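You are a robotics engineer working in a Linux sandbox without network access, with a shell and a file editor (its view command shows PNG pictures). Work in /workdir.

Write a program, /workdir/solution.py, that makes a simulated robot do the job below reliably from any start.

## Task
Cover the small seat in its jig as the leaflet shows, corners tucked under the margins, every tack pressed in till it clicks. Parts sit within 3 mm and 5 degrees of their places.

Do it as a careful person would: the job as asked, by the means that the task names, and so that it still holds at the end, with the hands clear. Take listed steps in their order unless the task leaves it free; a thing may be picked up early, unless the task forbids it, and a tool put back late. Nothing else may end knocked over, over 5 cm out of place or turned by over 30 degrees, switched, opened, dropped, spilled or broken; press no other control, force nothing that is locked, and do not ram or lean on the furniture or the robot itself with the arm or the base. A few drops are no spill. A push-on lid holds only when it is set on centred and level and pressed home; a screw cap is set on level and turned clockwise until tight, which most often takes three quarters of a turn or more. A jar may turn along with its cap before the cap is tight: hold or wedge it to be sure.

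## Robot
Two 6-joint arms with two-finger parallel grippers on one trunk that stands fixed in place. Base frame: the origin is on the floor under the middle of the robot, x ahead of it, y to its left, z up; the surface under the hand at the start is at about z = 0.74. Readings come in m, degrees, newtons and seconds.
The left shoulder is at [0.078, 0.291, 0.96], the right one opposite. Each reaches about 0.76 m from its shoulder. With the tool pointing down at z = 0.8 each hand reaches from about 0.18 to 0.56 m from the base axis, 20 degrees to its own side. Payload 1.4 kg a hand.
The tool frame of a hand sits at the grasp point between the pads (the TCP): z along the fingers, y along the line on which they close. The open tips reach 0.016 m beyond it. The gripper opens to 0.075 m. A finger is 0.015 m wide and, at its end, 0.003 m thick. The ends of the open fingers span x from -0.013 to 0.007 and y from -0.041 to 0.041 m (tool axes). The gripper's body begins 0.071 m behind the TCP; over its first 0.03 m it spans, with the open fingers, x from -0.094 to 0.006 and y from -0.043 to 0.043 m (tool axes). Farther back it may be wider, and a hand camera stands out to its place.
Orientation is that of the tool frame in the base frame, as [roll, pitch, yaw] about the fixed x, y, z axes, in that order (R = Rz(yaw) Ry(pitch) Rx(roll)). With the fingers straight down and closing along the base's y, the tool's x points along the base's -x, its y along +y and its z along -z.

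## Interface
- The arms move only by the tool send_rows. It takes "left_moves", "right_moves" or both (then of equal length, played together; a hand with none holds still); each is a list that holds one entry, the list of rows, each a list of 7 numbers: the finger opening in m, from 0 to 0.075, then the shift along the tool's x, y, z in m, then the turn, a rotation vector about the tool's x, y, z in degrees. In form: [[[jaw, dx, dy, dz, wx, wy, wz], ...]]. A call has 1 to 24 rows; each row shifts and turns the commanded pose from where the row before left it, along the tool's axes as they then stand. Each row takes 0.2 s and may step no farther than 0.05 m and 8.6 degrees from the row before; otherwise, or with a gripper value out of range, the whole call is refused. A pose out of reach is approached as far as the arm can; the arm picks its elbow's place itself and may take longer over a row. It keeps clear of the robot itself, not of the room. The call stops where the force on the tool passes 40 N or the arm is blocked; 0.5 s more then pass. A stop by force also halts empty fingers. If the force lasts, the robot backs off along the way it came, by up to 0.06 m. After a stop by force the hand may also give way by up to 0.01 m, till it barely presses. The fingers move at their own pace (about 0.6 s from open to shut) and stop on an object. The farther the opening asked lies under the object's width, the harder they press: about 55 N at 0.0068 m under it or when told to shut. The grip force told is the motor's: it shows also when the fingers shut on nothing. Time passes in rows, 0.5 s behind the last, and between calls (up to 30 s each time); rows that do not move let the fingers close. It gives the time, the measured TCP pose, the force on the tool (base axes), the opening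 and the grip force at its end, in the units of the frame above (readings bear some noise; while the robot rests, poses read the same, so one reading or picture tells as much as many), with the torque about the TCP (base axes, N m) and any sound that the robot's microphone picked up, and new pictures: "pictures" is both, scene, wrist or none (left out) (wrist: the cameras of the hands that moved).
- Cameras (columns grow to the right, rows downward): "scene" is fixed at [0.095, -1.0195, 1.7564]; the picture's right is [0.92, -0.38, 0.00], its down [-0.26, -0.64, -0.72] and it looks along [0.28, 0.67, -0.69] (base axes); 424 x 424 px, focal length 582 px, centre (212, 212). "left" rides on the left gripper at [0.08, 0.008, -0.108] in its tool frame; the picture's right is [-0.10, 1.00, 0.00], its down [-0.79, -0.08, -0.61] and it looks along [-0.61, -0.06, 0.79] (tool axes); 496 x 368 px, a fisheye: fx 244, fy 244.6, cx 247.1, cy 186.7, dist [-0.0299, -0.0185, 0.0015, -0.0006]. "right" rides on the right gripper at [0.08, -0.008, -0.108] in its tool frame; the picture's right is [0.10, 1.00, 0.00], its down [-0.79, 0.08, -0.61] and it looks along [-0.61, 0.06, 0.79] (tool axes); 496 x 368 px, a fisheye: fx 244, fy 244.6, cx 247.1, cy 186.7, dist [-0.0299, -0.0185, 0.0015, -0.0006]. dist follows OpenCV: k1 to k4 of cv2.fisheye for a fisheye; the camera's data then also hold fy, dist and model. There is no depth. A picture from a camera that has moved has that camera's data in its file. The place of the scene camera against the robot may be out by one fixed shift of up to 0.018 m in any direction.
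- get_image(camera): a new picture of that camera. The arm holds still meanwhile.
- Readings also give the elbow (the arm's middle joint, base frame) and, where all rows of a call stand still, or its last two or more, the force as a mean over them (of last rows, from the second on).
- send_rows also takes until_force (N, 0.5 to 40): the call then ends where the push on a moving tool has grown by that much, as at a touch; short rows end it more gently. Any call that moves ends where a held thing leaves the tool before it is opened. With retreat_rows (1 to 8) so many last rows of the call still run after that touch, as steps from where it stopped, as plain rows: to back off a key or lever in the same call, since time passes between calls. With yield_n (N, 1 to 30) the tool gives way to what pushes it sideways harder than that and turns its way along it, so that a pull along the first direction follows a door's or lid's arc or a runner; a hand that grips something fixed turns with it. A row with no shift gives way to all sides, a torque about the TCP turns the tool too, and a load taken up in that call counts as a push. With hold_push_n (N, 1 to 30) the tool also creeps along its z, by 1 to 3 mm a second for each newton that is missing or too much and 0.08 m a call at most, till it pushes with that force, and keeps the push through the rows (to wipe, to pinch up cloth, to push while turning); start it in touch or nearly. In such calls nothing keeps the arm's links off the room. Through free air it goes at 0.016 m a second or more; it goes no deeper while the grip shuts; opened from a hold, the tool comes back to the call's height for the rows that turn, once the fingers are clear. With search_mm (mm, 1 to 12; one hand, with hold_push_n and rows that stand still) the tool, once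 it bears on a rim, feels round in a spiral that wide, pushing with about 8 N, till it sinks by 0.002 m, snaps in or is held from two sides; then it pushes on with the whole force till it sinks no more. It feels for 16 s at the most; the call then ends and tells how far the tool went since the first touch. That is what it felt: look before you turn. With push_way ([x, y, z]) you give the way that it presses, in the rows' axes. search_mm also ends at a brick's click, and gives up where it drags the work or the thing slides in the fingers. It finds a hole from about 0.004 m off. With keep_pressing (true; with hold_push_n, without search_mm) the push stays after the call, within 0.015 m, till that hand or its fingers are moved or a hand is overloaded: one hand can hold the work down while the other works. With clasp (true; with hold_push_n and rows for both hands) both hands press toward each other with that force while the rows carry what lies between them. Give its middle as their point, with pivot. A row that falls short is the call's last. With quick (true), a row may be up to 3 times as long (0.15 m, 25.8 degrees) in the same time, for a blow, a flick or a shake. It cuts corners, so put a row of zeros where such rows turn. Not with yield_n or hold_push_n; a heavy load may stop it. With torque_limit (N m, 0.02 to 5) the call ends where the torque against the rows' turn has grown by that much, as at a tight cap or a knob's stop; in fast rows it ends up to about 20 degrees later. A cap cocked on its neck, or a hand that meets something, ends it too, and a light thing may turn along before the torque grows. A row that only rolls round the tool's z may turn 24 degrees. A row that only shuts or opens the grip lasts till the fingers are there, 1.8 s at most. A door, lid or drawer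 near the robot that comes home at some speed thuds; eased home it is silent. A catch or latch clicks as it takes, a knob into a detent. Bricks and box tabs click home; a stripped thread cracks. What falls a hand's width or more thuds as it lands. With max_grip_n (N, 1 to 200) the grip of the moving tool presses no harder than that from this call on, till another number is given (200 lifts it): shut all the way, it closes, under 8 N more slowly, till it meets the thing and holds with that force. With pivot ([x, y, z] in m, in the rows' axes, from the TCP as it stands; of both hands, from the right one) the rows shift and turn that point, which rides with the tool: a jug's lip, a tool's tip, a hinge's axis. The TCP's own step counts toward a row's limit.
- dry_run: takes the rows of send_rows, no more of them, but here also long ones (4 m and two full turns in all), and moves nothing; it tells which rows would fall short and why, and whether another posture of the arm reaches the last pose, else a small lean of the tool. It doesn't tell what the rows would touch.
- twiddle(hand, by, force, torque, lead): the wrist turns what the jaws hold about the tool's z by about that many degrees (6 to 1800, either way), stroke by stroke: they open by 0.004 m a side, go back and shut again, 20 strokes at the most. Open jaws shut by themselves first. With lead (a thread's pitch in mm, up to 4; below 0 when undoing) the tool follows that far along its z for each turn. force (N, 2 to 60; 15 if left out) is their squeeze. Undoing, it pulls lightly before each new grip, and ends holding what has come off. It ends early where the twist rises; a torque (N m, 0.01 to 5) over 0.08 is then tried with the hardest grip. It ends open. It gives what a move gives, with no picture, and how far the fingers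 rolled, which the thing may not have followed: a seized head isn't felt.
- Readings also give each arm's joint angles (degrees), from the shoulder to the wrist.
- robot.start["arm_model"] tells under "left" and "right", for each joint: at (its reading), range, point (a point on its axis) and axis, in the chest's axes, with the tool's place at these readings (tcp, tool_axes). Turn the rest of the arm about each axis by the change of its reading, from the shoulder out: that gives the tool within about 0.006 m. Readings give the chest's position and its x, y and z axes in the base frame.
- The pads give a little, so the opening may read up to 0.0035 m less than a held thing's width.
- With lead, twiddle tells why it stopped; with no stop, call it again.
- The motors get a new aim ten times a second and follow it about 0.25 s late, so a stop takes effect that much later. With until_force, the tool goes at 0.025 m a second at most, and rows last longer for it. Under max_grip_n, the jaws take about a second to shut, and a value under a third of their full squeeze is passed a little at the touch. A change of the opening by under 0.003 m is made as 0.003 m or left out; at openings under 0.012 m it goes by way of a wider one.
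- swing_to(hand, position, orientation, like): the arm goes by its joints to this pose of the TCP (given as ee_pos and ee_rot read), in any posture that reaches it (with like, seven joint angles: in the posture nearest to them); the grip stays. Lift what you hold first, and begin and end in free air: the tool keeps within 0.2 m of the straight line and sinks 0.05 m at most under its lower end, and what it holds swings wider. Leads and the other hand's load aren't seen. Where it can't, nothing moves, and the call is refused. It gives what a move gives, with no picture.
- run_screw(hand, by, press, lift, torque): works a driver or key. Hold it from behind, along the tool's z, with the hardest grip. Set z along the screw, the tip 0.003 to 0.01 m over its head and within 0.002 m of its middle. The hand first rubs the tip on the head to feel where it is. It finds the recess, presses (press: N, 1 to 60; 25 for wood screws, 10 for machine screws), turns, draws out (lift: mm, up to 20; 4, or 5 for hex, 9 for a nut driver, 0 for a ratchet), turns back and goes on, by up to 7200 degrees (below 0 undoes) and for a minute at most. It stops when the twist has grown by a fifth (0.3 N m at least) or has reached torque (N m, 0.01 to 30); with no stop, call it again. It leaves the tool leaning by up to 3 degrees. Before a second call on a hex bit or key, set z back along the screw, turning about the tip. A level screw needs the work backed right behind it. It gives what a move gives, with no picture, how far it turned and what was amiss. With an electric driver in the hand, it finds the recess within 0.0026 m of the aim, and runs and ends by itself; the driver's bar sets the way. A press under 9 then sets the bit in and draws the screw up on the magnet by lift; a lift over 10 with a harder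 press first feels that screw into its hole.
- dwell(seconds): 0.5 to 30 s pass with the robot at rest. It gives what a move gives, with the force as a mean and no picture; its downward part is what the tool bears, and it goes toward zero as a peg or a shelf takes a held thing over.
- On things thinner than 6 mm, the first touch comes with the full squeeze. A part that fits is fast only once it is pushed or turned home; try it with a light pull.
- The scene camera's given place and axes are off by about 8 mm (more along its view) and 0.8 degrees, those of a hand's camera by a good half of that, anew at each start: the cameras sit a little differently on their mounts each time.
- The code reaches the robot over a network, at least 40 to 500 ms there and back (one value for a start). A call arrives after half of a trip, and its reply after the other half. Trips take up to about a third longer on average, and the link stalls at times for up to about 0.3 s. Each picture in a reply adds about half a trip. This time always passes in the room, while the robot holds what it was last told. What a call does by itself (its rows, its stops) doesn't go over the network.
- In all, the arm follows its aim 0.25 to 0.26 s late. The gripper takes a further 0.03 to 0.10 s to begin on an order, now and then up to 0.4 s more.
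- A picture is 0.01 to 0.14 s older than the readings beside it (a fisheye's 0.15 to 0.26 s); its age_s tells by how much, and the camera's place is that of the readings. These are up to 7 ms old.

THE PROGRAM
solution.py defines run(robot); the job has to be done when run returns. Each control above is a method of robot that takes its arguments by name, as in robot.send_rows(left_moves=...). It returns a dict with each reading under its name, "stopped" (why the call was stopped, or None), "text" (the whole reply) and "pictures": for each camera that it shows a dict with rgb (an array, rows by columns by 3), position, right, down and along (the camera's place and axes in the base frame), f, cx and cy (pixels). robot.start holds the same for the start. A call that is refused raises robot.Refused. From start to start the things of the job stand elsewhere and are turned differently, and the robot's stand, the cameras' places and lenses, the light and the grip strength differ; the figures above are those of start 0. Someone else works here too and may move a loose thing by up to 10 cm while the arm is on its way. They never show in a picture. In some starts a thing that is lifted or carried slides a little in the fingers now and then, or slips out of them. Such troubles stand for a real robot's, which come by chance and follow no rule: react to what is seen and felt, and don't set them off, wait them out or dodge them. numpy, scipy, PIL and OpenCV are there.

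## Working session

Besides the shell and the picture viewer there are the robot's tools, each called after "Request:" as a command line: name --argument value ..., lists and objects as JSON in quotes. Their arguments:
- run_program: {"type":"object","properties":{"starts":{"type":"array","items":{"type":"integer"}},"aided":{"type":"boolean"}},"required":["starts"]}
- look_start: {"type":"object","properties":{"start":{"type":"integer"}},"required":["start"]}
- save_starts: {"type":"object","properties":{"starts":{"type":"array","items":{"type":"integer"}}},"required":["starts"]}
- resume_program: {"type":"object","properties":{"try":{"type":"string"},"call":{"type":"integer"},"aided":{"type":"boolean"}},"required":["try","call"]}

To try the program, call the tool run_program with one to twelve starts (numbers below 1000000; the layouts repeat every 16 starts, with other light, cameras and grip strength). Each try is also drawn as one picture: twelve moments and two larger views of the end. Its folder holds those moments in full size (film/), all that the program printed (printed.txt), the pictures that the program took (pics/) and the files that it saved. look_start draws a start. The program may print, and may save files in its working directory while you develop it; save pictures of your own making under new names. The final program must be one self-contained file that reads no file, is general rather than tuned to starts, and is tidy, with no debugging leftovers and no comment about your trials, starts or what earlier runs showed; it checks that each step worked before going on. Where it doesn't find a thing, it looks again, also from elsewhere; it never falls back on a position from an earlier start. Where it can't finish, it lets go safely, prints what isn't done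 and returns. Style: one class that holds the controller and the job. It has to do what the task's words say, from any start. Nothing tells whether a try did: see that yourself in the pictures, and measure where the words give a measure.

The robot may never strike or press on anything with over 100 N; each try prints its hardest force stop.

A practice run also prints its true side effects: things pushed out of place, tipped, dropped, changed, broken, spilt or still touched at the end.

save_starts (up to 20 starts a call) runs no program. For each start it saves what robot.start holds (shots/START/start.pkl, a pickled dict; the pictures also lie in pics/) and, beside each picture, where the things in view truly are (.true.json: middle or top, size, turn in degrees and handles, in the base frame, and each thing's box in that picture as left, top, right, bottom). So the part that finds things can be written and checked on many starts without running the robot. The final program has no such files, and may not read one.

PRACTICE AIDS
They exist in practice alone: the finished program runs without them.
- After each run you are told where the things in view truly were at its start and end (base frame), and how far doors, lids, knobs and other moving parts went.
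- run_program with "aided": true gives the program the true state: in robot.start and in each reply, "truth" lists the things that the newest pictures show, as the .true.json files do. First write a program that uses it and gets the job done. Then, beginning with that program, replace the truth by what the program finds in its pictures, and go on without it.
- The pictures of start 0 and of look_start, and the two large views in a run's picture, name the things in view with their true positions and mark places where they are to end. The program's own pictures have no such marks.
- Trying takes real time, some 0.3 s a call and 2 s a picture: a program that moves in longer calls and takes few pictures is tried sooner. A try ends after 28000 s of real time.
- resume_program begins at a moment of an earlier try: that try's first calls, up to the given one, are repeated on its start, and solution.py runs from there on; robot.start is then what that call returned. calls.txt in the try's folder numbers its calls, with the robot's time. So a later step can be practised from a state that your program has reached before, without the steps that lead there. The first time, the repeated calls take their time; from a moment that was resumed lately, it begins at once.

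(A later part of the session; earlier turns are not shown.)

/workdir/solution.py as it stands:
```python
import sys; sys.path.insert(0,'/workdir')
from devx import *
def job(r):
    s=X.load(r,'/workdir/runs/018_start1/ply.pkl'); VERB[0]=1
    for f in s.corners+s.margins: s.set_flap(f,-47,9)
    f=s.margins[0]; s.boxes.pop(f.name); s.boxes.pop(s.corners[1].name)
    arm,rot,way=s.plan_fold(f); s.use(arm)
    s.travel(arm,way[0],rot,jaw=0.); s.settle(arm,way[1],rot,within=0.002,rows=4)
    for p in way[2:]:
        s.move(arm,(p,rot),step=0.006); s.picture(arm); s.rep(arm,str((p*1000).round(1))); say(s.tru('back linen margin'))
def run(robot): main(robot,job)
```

View /workdir/v/a.png

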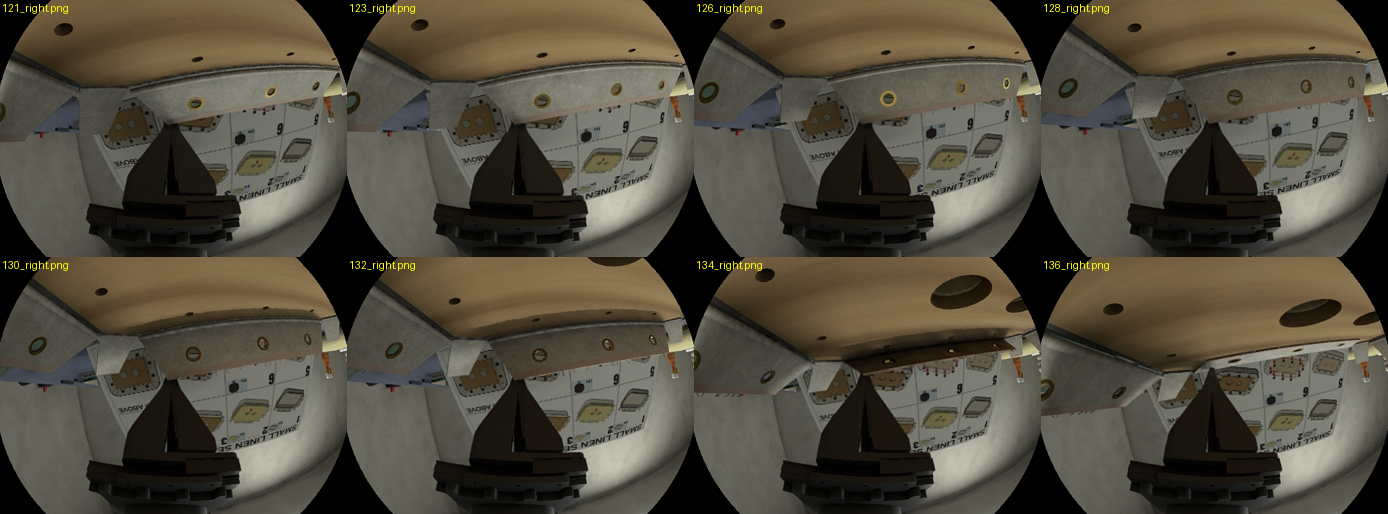

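```bash
cd /workdir && wc -l core.py devx.py solution.py && sed -n 1,520p core.py
```

```text
 1390 core.py
  106 devx.py
   11 solution.py
 1507 total
from itertools import product
from types import SimpleNamespace as Bag

import cv2
import numpy as np
from scipy.linalg import solve_triangular
from scipy.spatial.transform import Rotation

SIDES = ('left', 'right')
JOINTS = [0, 1, 3, 4, 5, 6]
UP = np.array([0., 0., 1.])
TIP = 0.016

# The jig's frame: origin on the mat under the middle of the seat, x away from the robot, z up.
RACK_HOLES = np.array([(-0.145, s * 0.305 + k * 0.045, 0.015) for s in (1, -1) for k in range(-2, 3)])
PLY_HOLES = np.array([(s * 0.076, k * 0.06, 0.) for s in (1, -1) for k in (-1, 0, 1)]
                     + [(s * 0.03, k * 0.101, 0.) for s in (1, -1) for k in (1, -1)])

FINGER_HOLES = np.array([(0., 0.029, 0.), (0., -0.029, 0.)])
FINGER_HOLE_RADIUS, EYELET_RADIUS, EYELET_OUT, FLAP_LENGTH = 0.016, 0.0057, 0.0205, 0.035
LEANS = [(0, 0, 0)] + [(0, k, 0) for k in (-21, -14, -7, 7, 14, 21)] + [(k, 0, 0) for k in (-16, -8, 8, 16)]
SLAB_CORNERS = np.array([(i * 0.094, k * 0.119, 0.) for i in (1, -1) for k in (1, -1)])
CIRCLE = np.array([(np.cos(a), np.sin(a)) for a in np.arange(32) * np.pi / 16])
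TABLE, TABLE_EDGE, MAT_FRONT, MAT_SIDE = -0.012, -0.236, -0.21, 0.44
FIXTURES = [(TABLE_EDGE, 1, -1, 1, -1, TABLE), (MAT_FRONT, 0.15, -MAT_SIDE, MAT_SIDE, -1, 0),
            (-0.157, -0.133, 0.1925, 0.4175, -1, 0.015), (-0.157, -0.133, -0.4175, -0.1925, -1, 0.015),
            (0.16, 1, -0.22, 0.22, -1, 0.06), (0.185, 1, -0.22, 0.22, -1, 0.14), (0.22, 1, -0.22, 0.22, -1, 0.32)]
MAT_COLOUR = np.array([74., 90., 78.], np.float32)
HEAD_RADIUS, HEAD_HALF, PIN_RADIUS, PIN_END = 0.008, 0.004, 0.0018, 0.018
STEEP, CARRY, RIM = 33, 0.098, 0.046
SURVEY = [(-0.05, 0.3, 0.13, 0, 5), (-0.12, 0.3, 0.09, 0, 0), (-0.11, 0.28, 0.1, 60, 10), (-0.11, 0.3, 0.1, -70, 5),
          (-0.03, 0.305, 0.1, 0, 25), (-0.13, 0.22, 0.09, -20, -15), (-0.1, 0.16, 0.14, -50, 10),
          (-0.08, 0.08, 0.16, -35, 25), (-0.03, 0.04, 0.14, -25, 38)]
FINGERTIP = np.array([0.005, 0., 0.0165])

# A finger's outline in the tool's axes: x, z and its thickness there.
FINGER = np.array([(0.006, -0.051, 0.023), (0.006, -0.03, 0.014), (0.006, -0.015, 0.008), (0.006, -0.006, 0.006),
                   (0.006, 0., 0.0045), (0.006, 0.005, 0.0037), (0.006, 0.01, 0.003), (0.006, 0.0145, 0.0025),
                   (0.002, 0.0165, 0.0025), (-0.004, 0.0165, 0.0025), (-0.009, 0.014, 0.0025), (-0.013, 0.011, 0.003),
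                   (-0.018, 0.007, 0.0035), (-0.024, 0.002, 0.0045), (-0.033, -0.005, 0.006), (-0.048, -0.017, 0.009),
                   (-0.07, -0.034, 0.016), (-0.092, -0.051, 0.023)])
SHUT_FINGERS = np.vstack([np.linspace(a, b, 6)[:, [0, 2, 1]] * [1, side, 1] for a, b in zip(FINGER, FINGER[1:])
                          for side in (1, -1)])
# Balls (x, y, z, radius) that cover the rest of the hand: the rail, the motor, the wrist and the camera.
HAND = np.array([(x, y, -0.08, 0.02) for x in (-0.012, -0.044, -0.078) for y in (-0.032, 0, 0.032)]
                + [(-0.044, 0, -0.125, 0.036), (-0.044, 0, -0.19, 0.055), (0.086, 0, -0.117, 0.012)]
                + [(x, 0, -0.12, 0.008) for x in (0.01, 0.035, 0.06)])

# An arm's errors: joint zeros, camera shift and turn, base shift and tilt, sag, link lengths, play, lens.
ZERO, SHIFT, TURN, BASE, TILT, SAG, LINK, PLAY, LENS = (
    slice(a, b) for a, b in zip((0, 6, 9, 12, 15, 17, 21, 23, 26), (6, 9, 12, 15, 17, 21, 23, 26, 29)))
ARM_PRIOR = np.r_[np.zeros(17), np.radians([0.03, 0.1, 0.8, 0.8]), 0, 0, np.radians([0.11, 0.04, 0.04]), 0, 0.5, 0.5]
ARM_SPREAD = np.r_[np.radians([2, 1, 1, 1.2, 1.2, 4]), [0.003] * 3, np.radians([0.4] * 3), [0.015] * 3,
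                   np.radians([1, 1]), np.radians([0.08, 0.12, 0.4, 1]), 0.001, 0.001, np.radians([0.05] * 3),
                   0.002, 0.4, 0.4]
STIFFNESS = np.array([80., 80., 80., 10., 10., 10.])
QUIVER = np.radians([1.8, 2.4, 1.2])
SLACK = np.radians([0.06, 0.04, 0.05, 0.1, 0.08, 0.08])


def unit(v):
    v = np.asarray(v, float)
    return v / np.linalg.norm(v, axis=-1, keepdims=True)


def skew(v):
    return np.array([[0, -v[2], v[1]], [v[2], 0, -v[0]], [-v[1], v[0], 0]])


def turn(v):
    """The rotation matrix of a rotation vector."""
    return cv2.Rodrigues(np.asarray(v, float))[0]


def rotvec(rot):
    return Rotation.from_matrix(rot).as_rotvec()


def squared(rot):
    u, _, v = np.linalg.svd(rot)
    return u @ v


def about_z(degrees):
    return turn(UP * np.radians(degrees))


def wrap(degrees):
    return (degrees + 180) % 360 - 180


def bearing(v):
    return np.degrees(np.arctan2(v[1], v[0]))


def attitude(yaw=0., pitch=0., roll=0.):
    """A tool that faces along yaw, its fingers swung forward by pitch and to the right by roll."""
    return (about_z(yaw) @ turn([-np.radians(roll), 0, 0]) @ turn([0, -np.radians(pitch), 0])
            @ np.diag([-1., 1., -1.]))


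def forward(arm, q):
    """Tool place and axes, joint points and joint axes at the joint angles q (radians)."""
    rot, shift, points, axes = np.eye(3), np.zeros(3), [], []
    for point, axis, angle in zip(arm.points, arm.axes, q - arm.q0):
        points.append(rot @ point + shift)
        axes.append(rot @ axis)
        rot = rot @ turn(axis * angle)
        shift = points[-1] - rot @ point
    return rot @ arm.tcp + shift, rot @ arm.tool, np.array(points), np.array(axes)


def inverse(arm, pos, rot, q):
    """Joint angles near q for a tool pose, or None."""
    last = np.inf
    for _ in range(40):
        p, r, points, axes = forward(arm, q)
        miss = np.r_[pos - p, 0.2 * rotvec(rot @ r.T)]
        size = np.linalg.norm(miss)
        if size < 2e-5:
            return q
        if abs(last - size) < 1e-5:
            break
        last = size
        jac = np.vstack([np.cross(axes, p - points).T, 0.2 * axes.T])
        step = np.linalg.solve(jac.T @ jac + 1e-6 * np.eye(6), jac.T @ miss)
        q = np.clip(q + step * min(1, 0.5 / np.abs(step).max()), arm.low, arm.high)
    return None


def weight_torques(rot, points, axes):
    """About what the arm's own weight puts on joints two to five."""
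    masses = [((points[1] + points[2]) / 2, 1.3), ((points[2] + points[3]) / 2, 1.0), (points[3], 0.4),
              (points[4], 0.4), (points[5] + 0.03 * rot[:, 2], 0.7)]
    torques = []
    for j in range(1, 5):
        lever = sum(mass * (place - points[j]) for place, mass in masses[j - 1:])
        torques.append(9.81 * (axes[j, 1] * lever[0] - axes[j, 0] * lever[1]))
    return np.array(torques)


def to_pixels(lens, points):
    """Pixels of points that are given in the camera's axes."""
    r = np.hypot(points[..., 0], points[..., 1]) + 1e-12
    angle = np.arctan2(r, points[..., 2])
    if lens.dist is None:
        bent = np.tan(np.minimum(angle, 1.5))
    else:
        bent = angle * np.polyval(np.r_[lens.dist[::-1], 1], np.minimum(angle, 1.6) ** 2)
    return points[..., :2] * (bent / r)[..., None] * lens.focal + lens.centre


def to_rays(lens, pixels):
    m = (np.asarray(pixels, float) - lens.centre) / lens.focal
    bent = np.linalg.norm(m, axis=-1) + 1e-12
    angle = np.arctan(bent)
    if lens.dist is not None:
        for _ in range(8):
            angle = bent / np.polyval(np.r_[lens.dist[::-1], 1], angle ** 2)
    return np.concatenate([m * (np.sin(angle) / bent)[..., None], np.cos(angle)[..., None]], -1)


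def project(view, points):
    return to_pixels(view.lens, (np.asarray(points, float) - view.pos) @ view.rot)


def on_level(view, pixels, z):
    rays = to_rays(view.lens, pixels) @ view.rot.T
    return view.pos + rays * ((z - view.pos[2]) / np.minimum(rays[..., 2], -1e-6))[..., None]


def sample(image, pixels):
    flat = np.asarray(pixels, np.float32).reshape(-1, 2)
    grid = np.resize(flat, (-(-len(flat) // 1024), 1024, 2))
    values = cv2.remap(image, grid, None, cv2.INTER_LINEAR)
    return values.reshape(-1, *image.shape[2:])[:len(flat)].reshape(*np.shape(pixels)[:-1], *image.shape[2:])


def wood_holes(rgb):
    """Middles of the small dark spots that have wood all round."""
    red = rgb[..., 0]
    ground = cv2.blur(cv2.morphologyEx(rgb, cv2.MORPH_CLOSE, cv2.getStructuringElement(cv2.MORPH_ELLIPSE, (17, 17))),
                      (5, 5))
    woody = (ground[..., 0] > 1.1 * ground[..., 1]) & (ground[..., 1] > 1.15 * ground[..., 2]) & (ground[..., 0] > 40)
    count, labels, boxes, _ = cv2.connectedComponentsWithStats(((red < 0.7 * ground[..., 0]) & woody).astype(np.uint8))
    found = []
    for i in range(1, count):
        x, y, w, h, area = boxes[i]
        if area < 3 or max(w, h) > 18 or min(x, y, red.shape[1] - x - w, red.shape[0] - y - h) < 4:
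            continue
        window = np.s_[y - 3:y + h + 3, x - 3:x + w + 3]
        spot = (labels[window] == i).astype(np.uint8)
        inner = cv2.dilate(spot, np.ones((3, 3)))
        ring = rgb[window][cv2.dilate(spot, np.ones((5, 5))) > inner]
        level = np.median(ring[:, 0])
        wood = (ring[:, 0] > 1.08 * ring[:, 1]) & (ring[:, 1] > 1.12 * ring[:, 2])
        weight = np.clip(0.92 - red[window] / level, 0, 0.45) * inner
        if wood.mean() > 0.95 and ring[:, 0].min() > 0.7 * level and weight.sum() > 1:
            rows, columns = np.mgrid[window]
            found.append([(weight * columns).sum() / weight.sum(), (weight * rows).sum() / weight.sum()])
    return np.array(found).reshape(-1, 2)


def match_pattern(pattern, seen, turns, reach, tolerance):
    """Lay a flat pattern on seen points: (score, pairs, turn, shift) of the best fit."""
    best = (0, [], 0, np.zeros(2))
    middle = pattern.mean(0)
    for angle in turns if len(seen) else ():
        turned = (pattern - middle) @ about_z(angle)[:2, :2].T + middle
        offsets = seen[None] - turned[:, None]
        shifts = offsets.reshape(-1, 2)
        shifts = shifts[np.linalg.norm(shifts, axis=1) < reach]
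        if not len(shifts):
            continue
        gaps = np.linalg.norm(offsets[None] - shifts[:, None, None], axis=-1)
        scores = np.clip(1 - (gaps.min(2) / tolerance) ** 2, 0, 1).sum(1) - 0.3 * np.linalg.norm(shifts, axis=1) / reach
        k = scores.argmax()
        if scores[k] > best[0]:
            pairs = [(i, row.argmin()) for i, row in enumerate(gaps[k]) if row.min() < tolerance]
            best = (scores[k], pairs, angle, shifts[k])
    return best


def ramp(values, low, high):
    return np.clip((values - low) / (high - low), 0, 1)


def looks_like(stuff, rgb):
    """From 0 to 1, how well colours fit foam, ply or linen."""
    red, green, blue = np.moveaxis(np.log(rgb + 4), -1, 0)
    if stuff == 'foam':
        return ramp(green - blue, 0.15, 0.25) * ramp(np.abs(red - green), 0.17, 0.12) * ramp(green, 3.9, 4.3)
    if stuff == 'ply':
        return ramp(red - blue, 0.36, 0.5) * ramp(red - green, 0.1, 0.17) * ramp(red, 3.7, 4.1)
    return ramp(np.abs(red - blue), 0.42, 0.3) * ramp(red - green, -0.12, -0.07) * ramp(green, 3.7, 4.1)


def ring_map(view, centre, axes, radius, reach, stuff):
    """Places in a plane round a centre, and how much each looks like the middle of a round opening in some stuff."""
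    size = int(8 * reach / radius) + 1
    places = centre + np.mgrid[-size - 10:size + 11, -size - 10:size + 11].transpose(1, 2, 0) @ axes * radius / 8
    pixels = project(view, places)
    rgb, free = sample(view.rgb, pixels), sample(view.free, pixels)
    colour, weight = np.log(rgb + 10), looks_like(stuff, rgb) * free
    total = 0
    for way in CIRCLE:
        inner, outer = (np.s_[i:i + 2 * size + 1, k:k + 2 * size + 1]
                        for i, k in (10 + np.round(r * way).astype(int) for r in (6.3, 9.9)))
        total += weight[outer] * free[inner] * np.tanh(np.linalg.norm(colour[outer] - colour[inner], axis=-1) / 0.35)
    return places[10:-10, 10:-10].reshape(-1, 3), cv2.blur(total / len(CIRCLE), (2, 2)).ravel()


def ring_middle(view, centre, axes, radius):
    """The exact middle of a round edge and the share of it that shows."""
    radii = radius * np.linspace(0.6, 1.4, 33)
    middles = (radii[1:] + radii[:-1]) / 2
    for width in (0.3, 0.2, 0.2):
        pixels = project(view, centre + radii[:, None, None] * (CIRCLE @ axes))
        rgb = sample(view.rgb, pixels)
        slopes = np.linalg.norm(np.diff(rgb, axis=0), axis=-1) * np.exp(-((middles / radius - 1) / width) ** 2 / 2)[:, None]
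        edges = middles @ slopes ** 4 / ((slopes ** 4).sum(0) + 1e-9) - radius
        shows = sample(view.free, pixels[8:-8]).all(0) & (slopes.sum(0) > 0.1 * np.linalg.norm(rgb[-1], axis=-1))
        weights, design = 1. * shows, np.c_[CIRCLE, np.ones(len(CIRCLE))]
        for _ in range(4):
            fit = np.linalg.solve((design.T * weights) @ design + np.diag([0.01, 0.01, 3]), (design.T * weights) @ edges)
            weights = shows / (1 + ((edges - design @ fit) / 0.0005) ** 2)
        centre = centre + fit[:2] @ axes
    return centre, weights.mean()


def outline_fit(view, slab, pos, rot):
    """Correct a slab's pose by its outline in a picture; None if too little of the outline fits."""
    stuff = looks_like(slab.name, cv2.GaussianBlur(view.rgb, (0, 0), 0.7)).astype(np.float32)
    sides = [(way, half, length) for way, half, length in zip(np.eye(3)[:2], slab.half, slab.half[::-1] - 0.03)]
    outward = np.array([sign * way for way, _, _ in sides for sign in (1, -1) for _ in range(15)])
    edges = np.array([sign * half * way + along * np.cross(UP, way) for way, half, length in sides for sign in (1, -1)
                      for along in np.linspace(-length, length, 15)])
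    fit = np.zeros(6)
    for reach in (40, 30, 18, 10, 6, 6):
        spread = np.array([0.004, 1e-5, 0.001, 1e-4, 0.1, 1e-4] if reach > 10 else [0.004, 0.001, 0.002, 0.005, 0.1, 0.01])
        middle, axes = pos + fit[:3], turn(fit[3:]) @ rot
        faced = ((axes.T @ (view.pos - middle) - edges) * outward).sum(1) > 0
        points = middle + (edges - np.outer(faced, slab.thickness * UP)) @ axes.T
        pixels = project(view, points)
        slopes = np.stack([project(view, points + step) - pixels for step in 1e-6 * np.eye(3)], -1) / 1e-6
        normals = unit(np.einsum('nij,nj->ni', slopes, np.cross(UP, outward) @ axes.T))[:, ::-1] * [1, -1]
        normals *= np.sign(((pixels - project(view, middle)) * normals).sum(1))[:, None]
        steps = np.arange(-reach - 3, reach + 3.1, 0.5)
        lines = pixels[:, None] + steps[:, None] * normals[:, None]
        values, free = sample(stuff, lines), sample(view.free, lines)
        falls = (values[:, :-8] - values[:, 8:]) * free[:, :-8] * free[:, 8:]
        falls = cv2.blur(falls, (7, 1)) * (1 - 0.3 * np.abs(steps[4:-4]) / reach)
        pulls = np.einsum('ni,nij->nj', normals, slopes)
        jac = np.c_[pulls, np.cross(points - middle, pulls)]
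        miss, step = steps[4:-4][falls.argmax(1)], np.zeros(6)
        for blur in (reach, reach / 3, reach / 6):
            weights = (falls.max(1) > 0.4) / (1 + ((miss - jac @ step) / blur) ** 2) ** 2
            normal = (jac.T * weights) @ jac + np.diag(spread ** -2.)
            step = np.linalg.solve(normal, (jac.T * weights) @ miss - fit / spread ** 2)
        fit += step
    return (pos + fit[:3], turn(fit[3:]) @ rot) if weights.sum() > 15 else None


def hand_balls(jaw):
    """The hand as balls (x, y, z, radius) in the tool's axes."""
    x, z, thickness = FINGER.T
    return np.vstack([np.c_[x, side * (jaw / 2 + part * thickness), z, 0 * z] for side in (1, -1) for part in (0, 1)]
                     + [HAND])


def slab_hold(pitch, roll, depth):
    """The tool's pose over the middle of a slab's top that has the fingertips in the middle of its holes."""
    rot = attitude(0, pitch, roll)
    outline = FINGER[:, :2] @ rot[:, ::2].T
    rim = outline[:, 2].min() + depth
    lowest = outline[:, 2].argmin()
    ends = [[np.interp(rim, half[:, 2], half[:, k]) for k in range(3)] for half in (outline[lowest:], outline[lowest::-1])]
    return -np.mean(ends, 0), rot


def bounds(points, margin):
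    """The box under and round some points."""
    low, high = np.min(points, 0) - margin, np.max(points, 0) + margin
    return low[0], high[0], low[1], high[1], -1, high[2]


def box_gaps(points, boxes):
    """Distances from points to boxes (x, x, y, y, z, z); below zero inside."""
    outside = np.maximum(boxes[:, 0::2] - points[:, None], points[:, None] - boxes[:, 1::2])
    return np.linalg.norm(np.maximum(outside, 0), axis=-1) + np.minimum(outside.max(-1), 0)


def tack_gaps(points, tack):
    along = (points - tack.head) @ tack.axis
    across = np.linalg.norm(points - tack.head - along[:, None] * tack.axis, axis=1)
    outside = np.c_[np.abs(along) - HEAD_HALF, across - HEAD_RADIUS]
    head = np.linalg.norm(np.maximum(outside, 0), axis=1) + np.minimum(outside.max(1), 0)
    return np.minimum(head, np.hypot(along - np.clip(along, 0, PIN_END - PIN_RADIUS), across) - PIN_RADIUS)


def tack_extent(axis, way):
    """How far a tack reaches from the middle of its head along a direction."""
    share = axis @ way
    return max(HEAD_HALF * abs(share) + HEAD_RADIUS * np.sqrt(max(1 - share ** 2, 0)), PIN_END * share)


def finger_extent(rot, way):
    """How far the fingers reach from the tool's point along a direction."""
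    return (FINGER[:, :2] @ (way @ rot)[::2]).max()


def tack_axis(yaw, rise):
    yaw, rise = np.radians(yaw), np.radians(rise)
    return np.stack([np.cos(yaw) * np.cos(rise), np.sin(yaw) * np.cos(rise), np.sin(rise) + 0 * yaw], -1)


def tack_match(patch, heads, axes):
    """How much of a patch each tack pose (the head's middle, the way of the pin) explains; about 1 at best."""
    offsets = heads - patch.eye
    scale = (patch.distance / (offsets @ patch.ray))[:, None]
    spots = (patch.grid[None] - (offsets @ patch.plane.T * scale)[:, None]) / scale[..., None]
    flat = axes @ patch.plane.T + 1e-9
    side_on, facing = np.linalg.norm(flat, axis=1)[:, None], -(axes @ patch.ray)[:, None]
    flat = flat / side_on
    along = spots[..., 0] * flat[:, :1] + spots[..., 1] * flat[:, 1:]
    across = np.abs(spots[..., 1] * flat[:, :1] - spots[..., 0] * flat[:, 1:])
    bulge = np.abs(facing) * np.sqrt(np.maximum(HEAD_RADIUS ** 2 - across ** 2, 0))
    head = ramp(np.maximum(across - HEAD_RADIUS, np.abs(along) - HEAD_HALF * side_on - bulge), 0.0007, -0.0007)
    nearest = np.clip(along, HEAD_HALF * side_on, (PIN_END - PIN_RADIUS) * side_on)
    pin = ramp(np.hypot(along - nearest, across) - PIN_RADIUS, 0.0007, -0.0007)
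    pin = pin * (1 - head * (facing < 0))
    return (head * (1 - pin)) @ patch.head + pin @ patch.pin


def make_flap(name, pivot, inward, half):
    """A piece of linen that turns about a level line: upright at 0 degrees, folded in at 90."""
    pivot, inward = np.array(pivot, float), unit(inward)
    axis = np.cross(UP, inward)
    eyelets = [(hole @ axis) * axis + EYELET_OUT * UP for hole in PLY_HOLES if (hole - pivot) @ inward < 0.021]
    return Bag(name=name, pivot=pivot, inward=inward, axis=axis, half=half, eyelets=np.array(eyelets), angle=-35.,
               part=None)


class Trouble(Exception):
    """A step that didn't work."""


class SeatCoverer:
    def __init__(self, robot):
        self.robot = robot
        self.reply = robot.start
        self.arms = {side: self.make_arm(side, k) for k, side in enumerate(SIDES)}
        self.origin, self.heading = np.array([0.5, 0., 0.752]), np.eye(3)
        self.prior, self.spread = np.tile(ARM_PRIOR, 2), np.tile(ARM_SPREAD, 2)
        self.fit = self.prior.copy()
        self.covariance = np.diag(self.spread ** 2)
        self.sightings, self.tacks, self.fixtures, self.active = [], [], [], None
        self.boxes = {'anything': (-0.25, 1, -1, 1, -1, 0.12)}
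        self.foam = Bag(name='foam', part=None, home=np.array([0.025, 0.305, 0.038]), floor=0.004, seated=0.034, thickness=0.03,
                        half=np.array([0.091, 0.1175]), depth=0.014, squeeze=12, drop=0.016,
                        halfway=np.array([0.007, 0.272, 0.008]))
        self.ply = Bag(name='ply', part=None, home=np.array([0.025, -0.305, 0.017]), floor=0.034, seated=0.043, thickness=0.009,
                       half=np.array([0.0935, 0.119]), depth=0.012, squeeze=35, drop=0.,
                       halfway=np.array([0.007, -0.272, 0.008]), covered=False)
        self.corners = [make_flap(f'{x} {y} corner', (i * 0.085, k * 0.11, 0.044), (-i, -k, 0), 0.01)
                        for x, i in (('back', 1), ('front', -1)) for y, k in (('left', 1), ('right', -1))]
        self.margins = [make_flap('back margin', (0.0965, 0, 0.046), (-1, 0, 0), 0.095),
                        make_flap('left margin', (0, 0.1215, 0.046), (0, -1, 0), 0.07),
                        make_flap('right margin', (0, -0.1215, 0.046), (0, 1, 0), 0.07),
                        make_flap('front margin', (-0.0965, 0, 0.046), (1, 0, 0), 0.095)]
        self.take(robot.start)
        for arm in self.arms.values():
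            arm.aim = arm.now.pos, arm.now.rot

    # ---------------------------------------------------------------- the arms and their errors

    def make_arm(self, side, index):
        start = self.robot.start
        model, picture = start['arm_model'][side], start['pictures'][side]
        chest, axes = np.array(start['chest position']), np.array(start['chest axes']).T
        limits = np.radians(model['range'])[JOINTS]
        arm = Bag(side=side, params=slice(index * len(ARM_PRIOR), (index + 1) * len(ARM_PRIOR)),
                  q0=np.radians(model['at'])[JOINTS], low=limits[:, 0] + 0.03, high=limits[:, 1] - 0.03,
                  points=np.array(model['point'])[JOINTS] @ axes.T + chest,
                  axes=unit(np.array(model['axis'])[JOINTS] @ axes.T), tcp=axes @ model['tcp'] + chest,
                  tool=squared(axes @ np.array(model['tool_axes']).T), now=None, slack=np.zeros(6), slack_at=None,
                  jaw=min(0.075, start[side + '_width']), mat=MAT_COLOUR, reach_down=0.)
        arm.low[2] = np.radians(21)
        rot = Rotation.from_euler('xyz', start[side + '_ee_rot'], degrees=True).as_matrix()
        arm.camera_pos = rot.T @ (picture['position'] - np.array(start[side + '_ee_pos']))
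        arm.camera_rot = rot.T @ squared(np.array([picture[k] for k in ('right', 'down', 'along')]).T)
        arm.lens = Bag(focal=np.array([picture['f'], picture['fy']]), centre=np.array([picture['cx'], picture['cy']]),
                       dist=np.array(picture['dist']))
        return arm

    def take(self, reply):
        """Keep the readings of a reply."""
        self.reply = reply
        for side, arm in self.arms.items():
            q = np.radians(reply[side + '_joint angles'])[JOINTS]
            lag = np.zeros(6) if arm.now is None else np.clip(arm.now.lag + (q - arm.now.q) / np.radians(0.15), -1, 1)
            arm.now = Bag(q=q, lag=lag, pos=np.array(reply[side + '_ee_pos']),
                          rot=Rotation.from_euler('xyz', reply[side + '_ee_rot'], degrees=True).as_matrix())
            arm.width, arm.force = reply[side + '_width'], self.heading.T @ reply[side + '_contact_force']

    def true_tool(self, arm, reading, slack=0.):
        """Where the tool really is in the jig's frame at a reading, and how that depends on the arm's errors."""
        x = self.fit[arm.params]
        p0, r0, points, axes = forward(arm, reading.q)
        torques = weight_torques(r0, points, axes)
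        errors = x[ZERO] + slack
        errors[1:5] += x[SAG] * torques
        errors[[0, 4, 5]] -= x[PLAY] * reading.lag[[0, 4, 5]]
        p1, r1, points, axes = forward(arm, reading.q + errors)
        links = unit(points[2:4] - points[1:3])
        frame = self.heading.T @ turn(np.r_[x[TILT], 0])
        foot = self.heading.T @ (points[0] - self.origin) + x[BASE]
        pos = foot + frame @ (p1 + reading.pos - p0 + x[LINK] @ links - points[0])
        rot = frame @ r1 @ r0.T @ reading.rot
        points, axes = foot + (points - points[0]) @ frame.T, axes @ frame.T
        joints = np.vstack([np.cross(axes, pos - points).T, axes.T])
        jac = np.zeros((6, len(x)))
        jac[:, ZERO], jac[:, SAG] = joints, joints[:, 1:5] * torques
        jac[:, PLAY] = -joints[:, [0, 4, 5]] * reading.lag[[0, 4, 5]]
        jac[:3, BASE], jac[:3, LINK] = np.eye(3), frame @ links.T
        jac[:3, TILT], jac[3:, TILT] = np.cross(self.heading[:2], pos - foot).T, self.heading[:2].T
        return pos, rot, jac

    def slack_near(self, arm, q):
        """The joints' play as last seen; it counts only near that posture."""
        if arm.slack_at is None:
            return np.zeros(6)
        return arm.slack * np.exp(-np.sum((q - arm.slack_at) ** 2) / 0.3 ** 2)

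    def tool(self, arm):
        return self.true_tool(arm, arm.now, self.slack_near(arm, arm.now.q))[:2]

    def posture(self, arm, pos, rot, near=None):
        """The reading at which the tool really has this pose, or None if it is out of reach."""
        want_pos, want_rot = self.origin + self.heading @ pos, self.heading @ rot
        if near is None:
            wrist = want_pos - 0.2 * want_rot[:, 2] - 0.044 * want_rot[:, 0] - arm.points[0]
            swing = np.radians(bearing(wrist))
            roll = np.radians(wrap(bearing([want_rot[1, 1], -want_rot[0, 1]]) - bearing(wrist)))
            sign = np.sign(arm.axes[0, 2])
            q = np.clip([sign * swing, 0.6, 1.4, 0.9, 1.57, -sign * roll], arm.low, arm.high)
            near = Bag(q=q, lag=arm.now.lag)
            near.pos, near.rot = forward(arm, q)[:2]
        wide = Bag(**{**vars(arm), 'low': arm.low - 0.1, 'high': arm.high + 0.1})
        for _ in range(3):
            p, r, _ = self.true_tool(arm, near, self.slack_near(arm, near.q))
            goal_pos = near.pos + self.heading @ (pos - p)
            goal_rot = self.heading @ rot @ r.T @ self.heading.T @ near.rot
            q = inverse(wide, goal_pos, goal_rot, near.q)
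            if q is None:
                return None
            near = Bag(q=q, lag=arm.now.lag, pos=goal_pos, rot=goal_rot)
        return near if np.all(q > arm.low) and np.all(q < arm.high) else None

    def goal(self, arm, pos, rot):
        goal = None if pos is None else self.posture(arm, pos, rot)
        if goal is None:
            raise Trouble(f'a place is out of the {arm.side} arm\'s reach')
        return goal

    def note(self, *what):
        pass

    # ---------------------------------------------------------------- seeing

    def place_view(self, view, slack=0.):
        """Give a hand camera's picture its true place and lens; returns how the place depends on the errors."""
        arm = self.arms[view.side]
        x = self.fit[arm.params]
        view.tool_pos, view.tool_rot, jac = self.true_tool(arm, view.reading, slack)
        lever = view.tool_rot @ (arm.camera_pos + x[SHIFT])
        view.pos, view.rot = view.tool_pos + lever, view.tool_rot @ turn(x[TURN]) @ arm.camera_rot
        view.lens = Bag(focal=arm.lens.focal * (1 + x[LENS][0]), centre=arm.lens.centre + x[LENS][1:],
                        dist=arm.lens.dist)
        jac[:3] -= skew(lever) @ jac[3:]
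```

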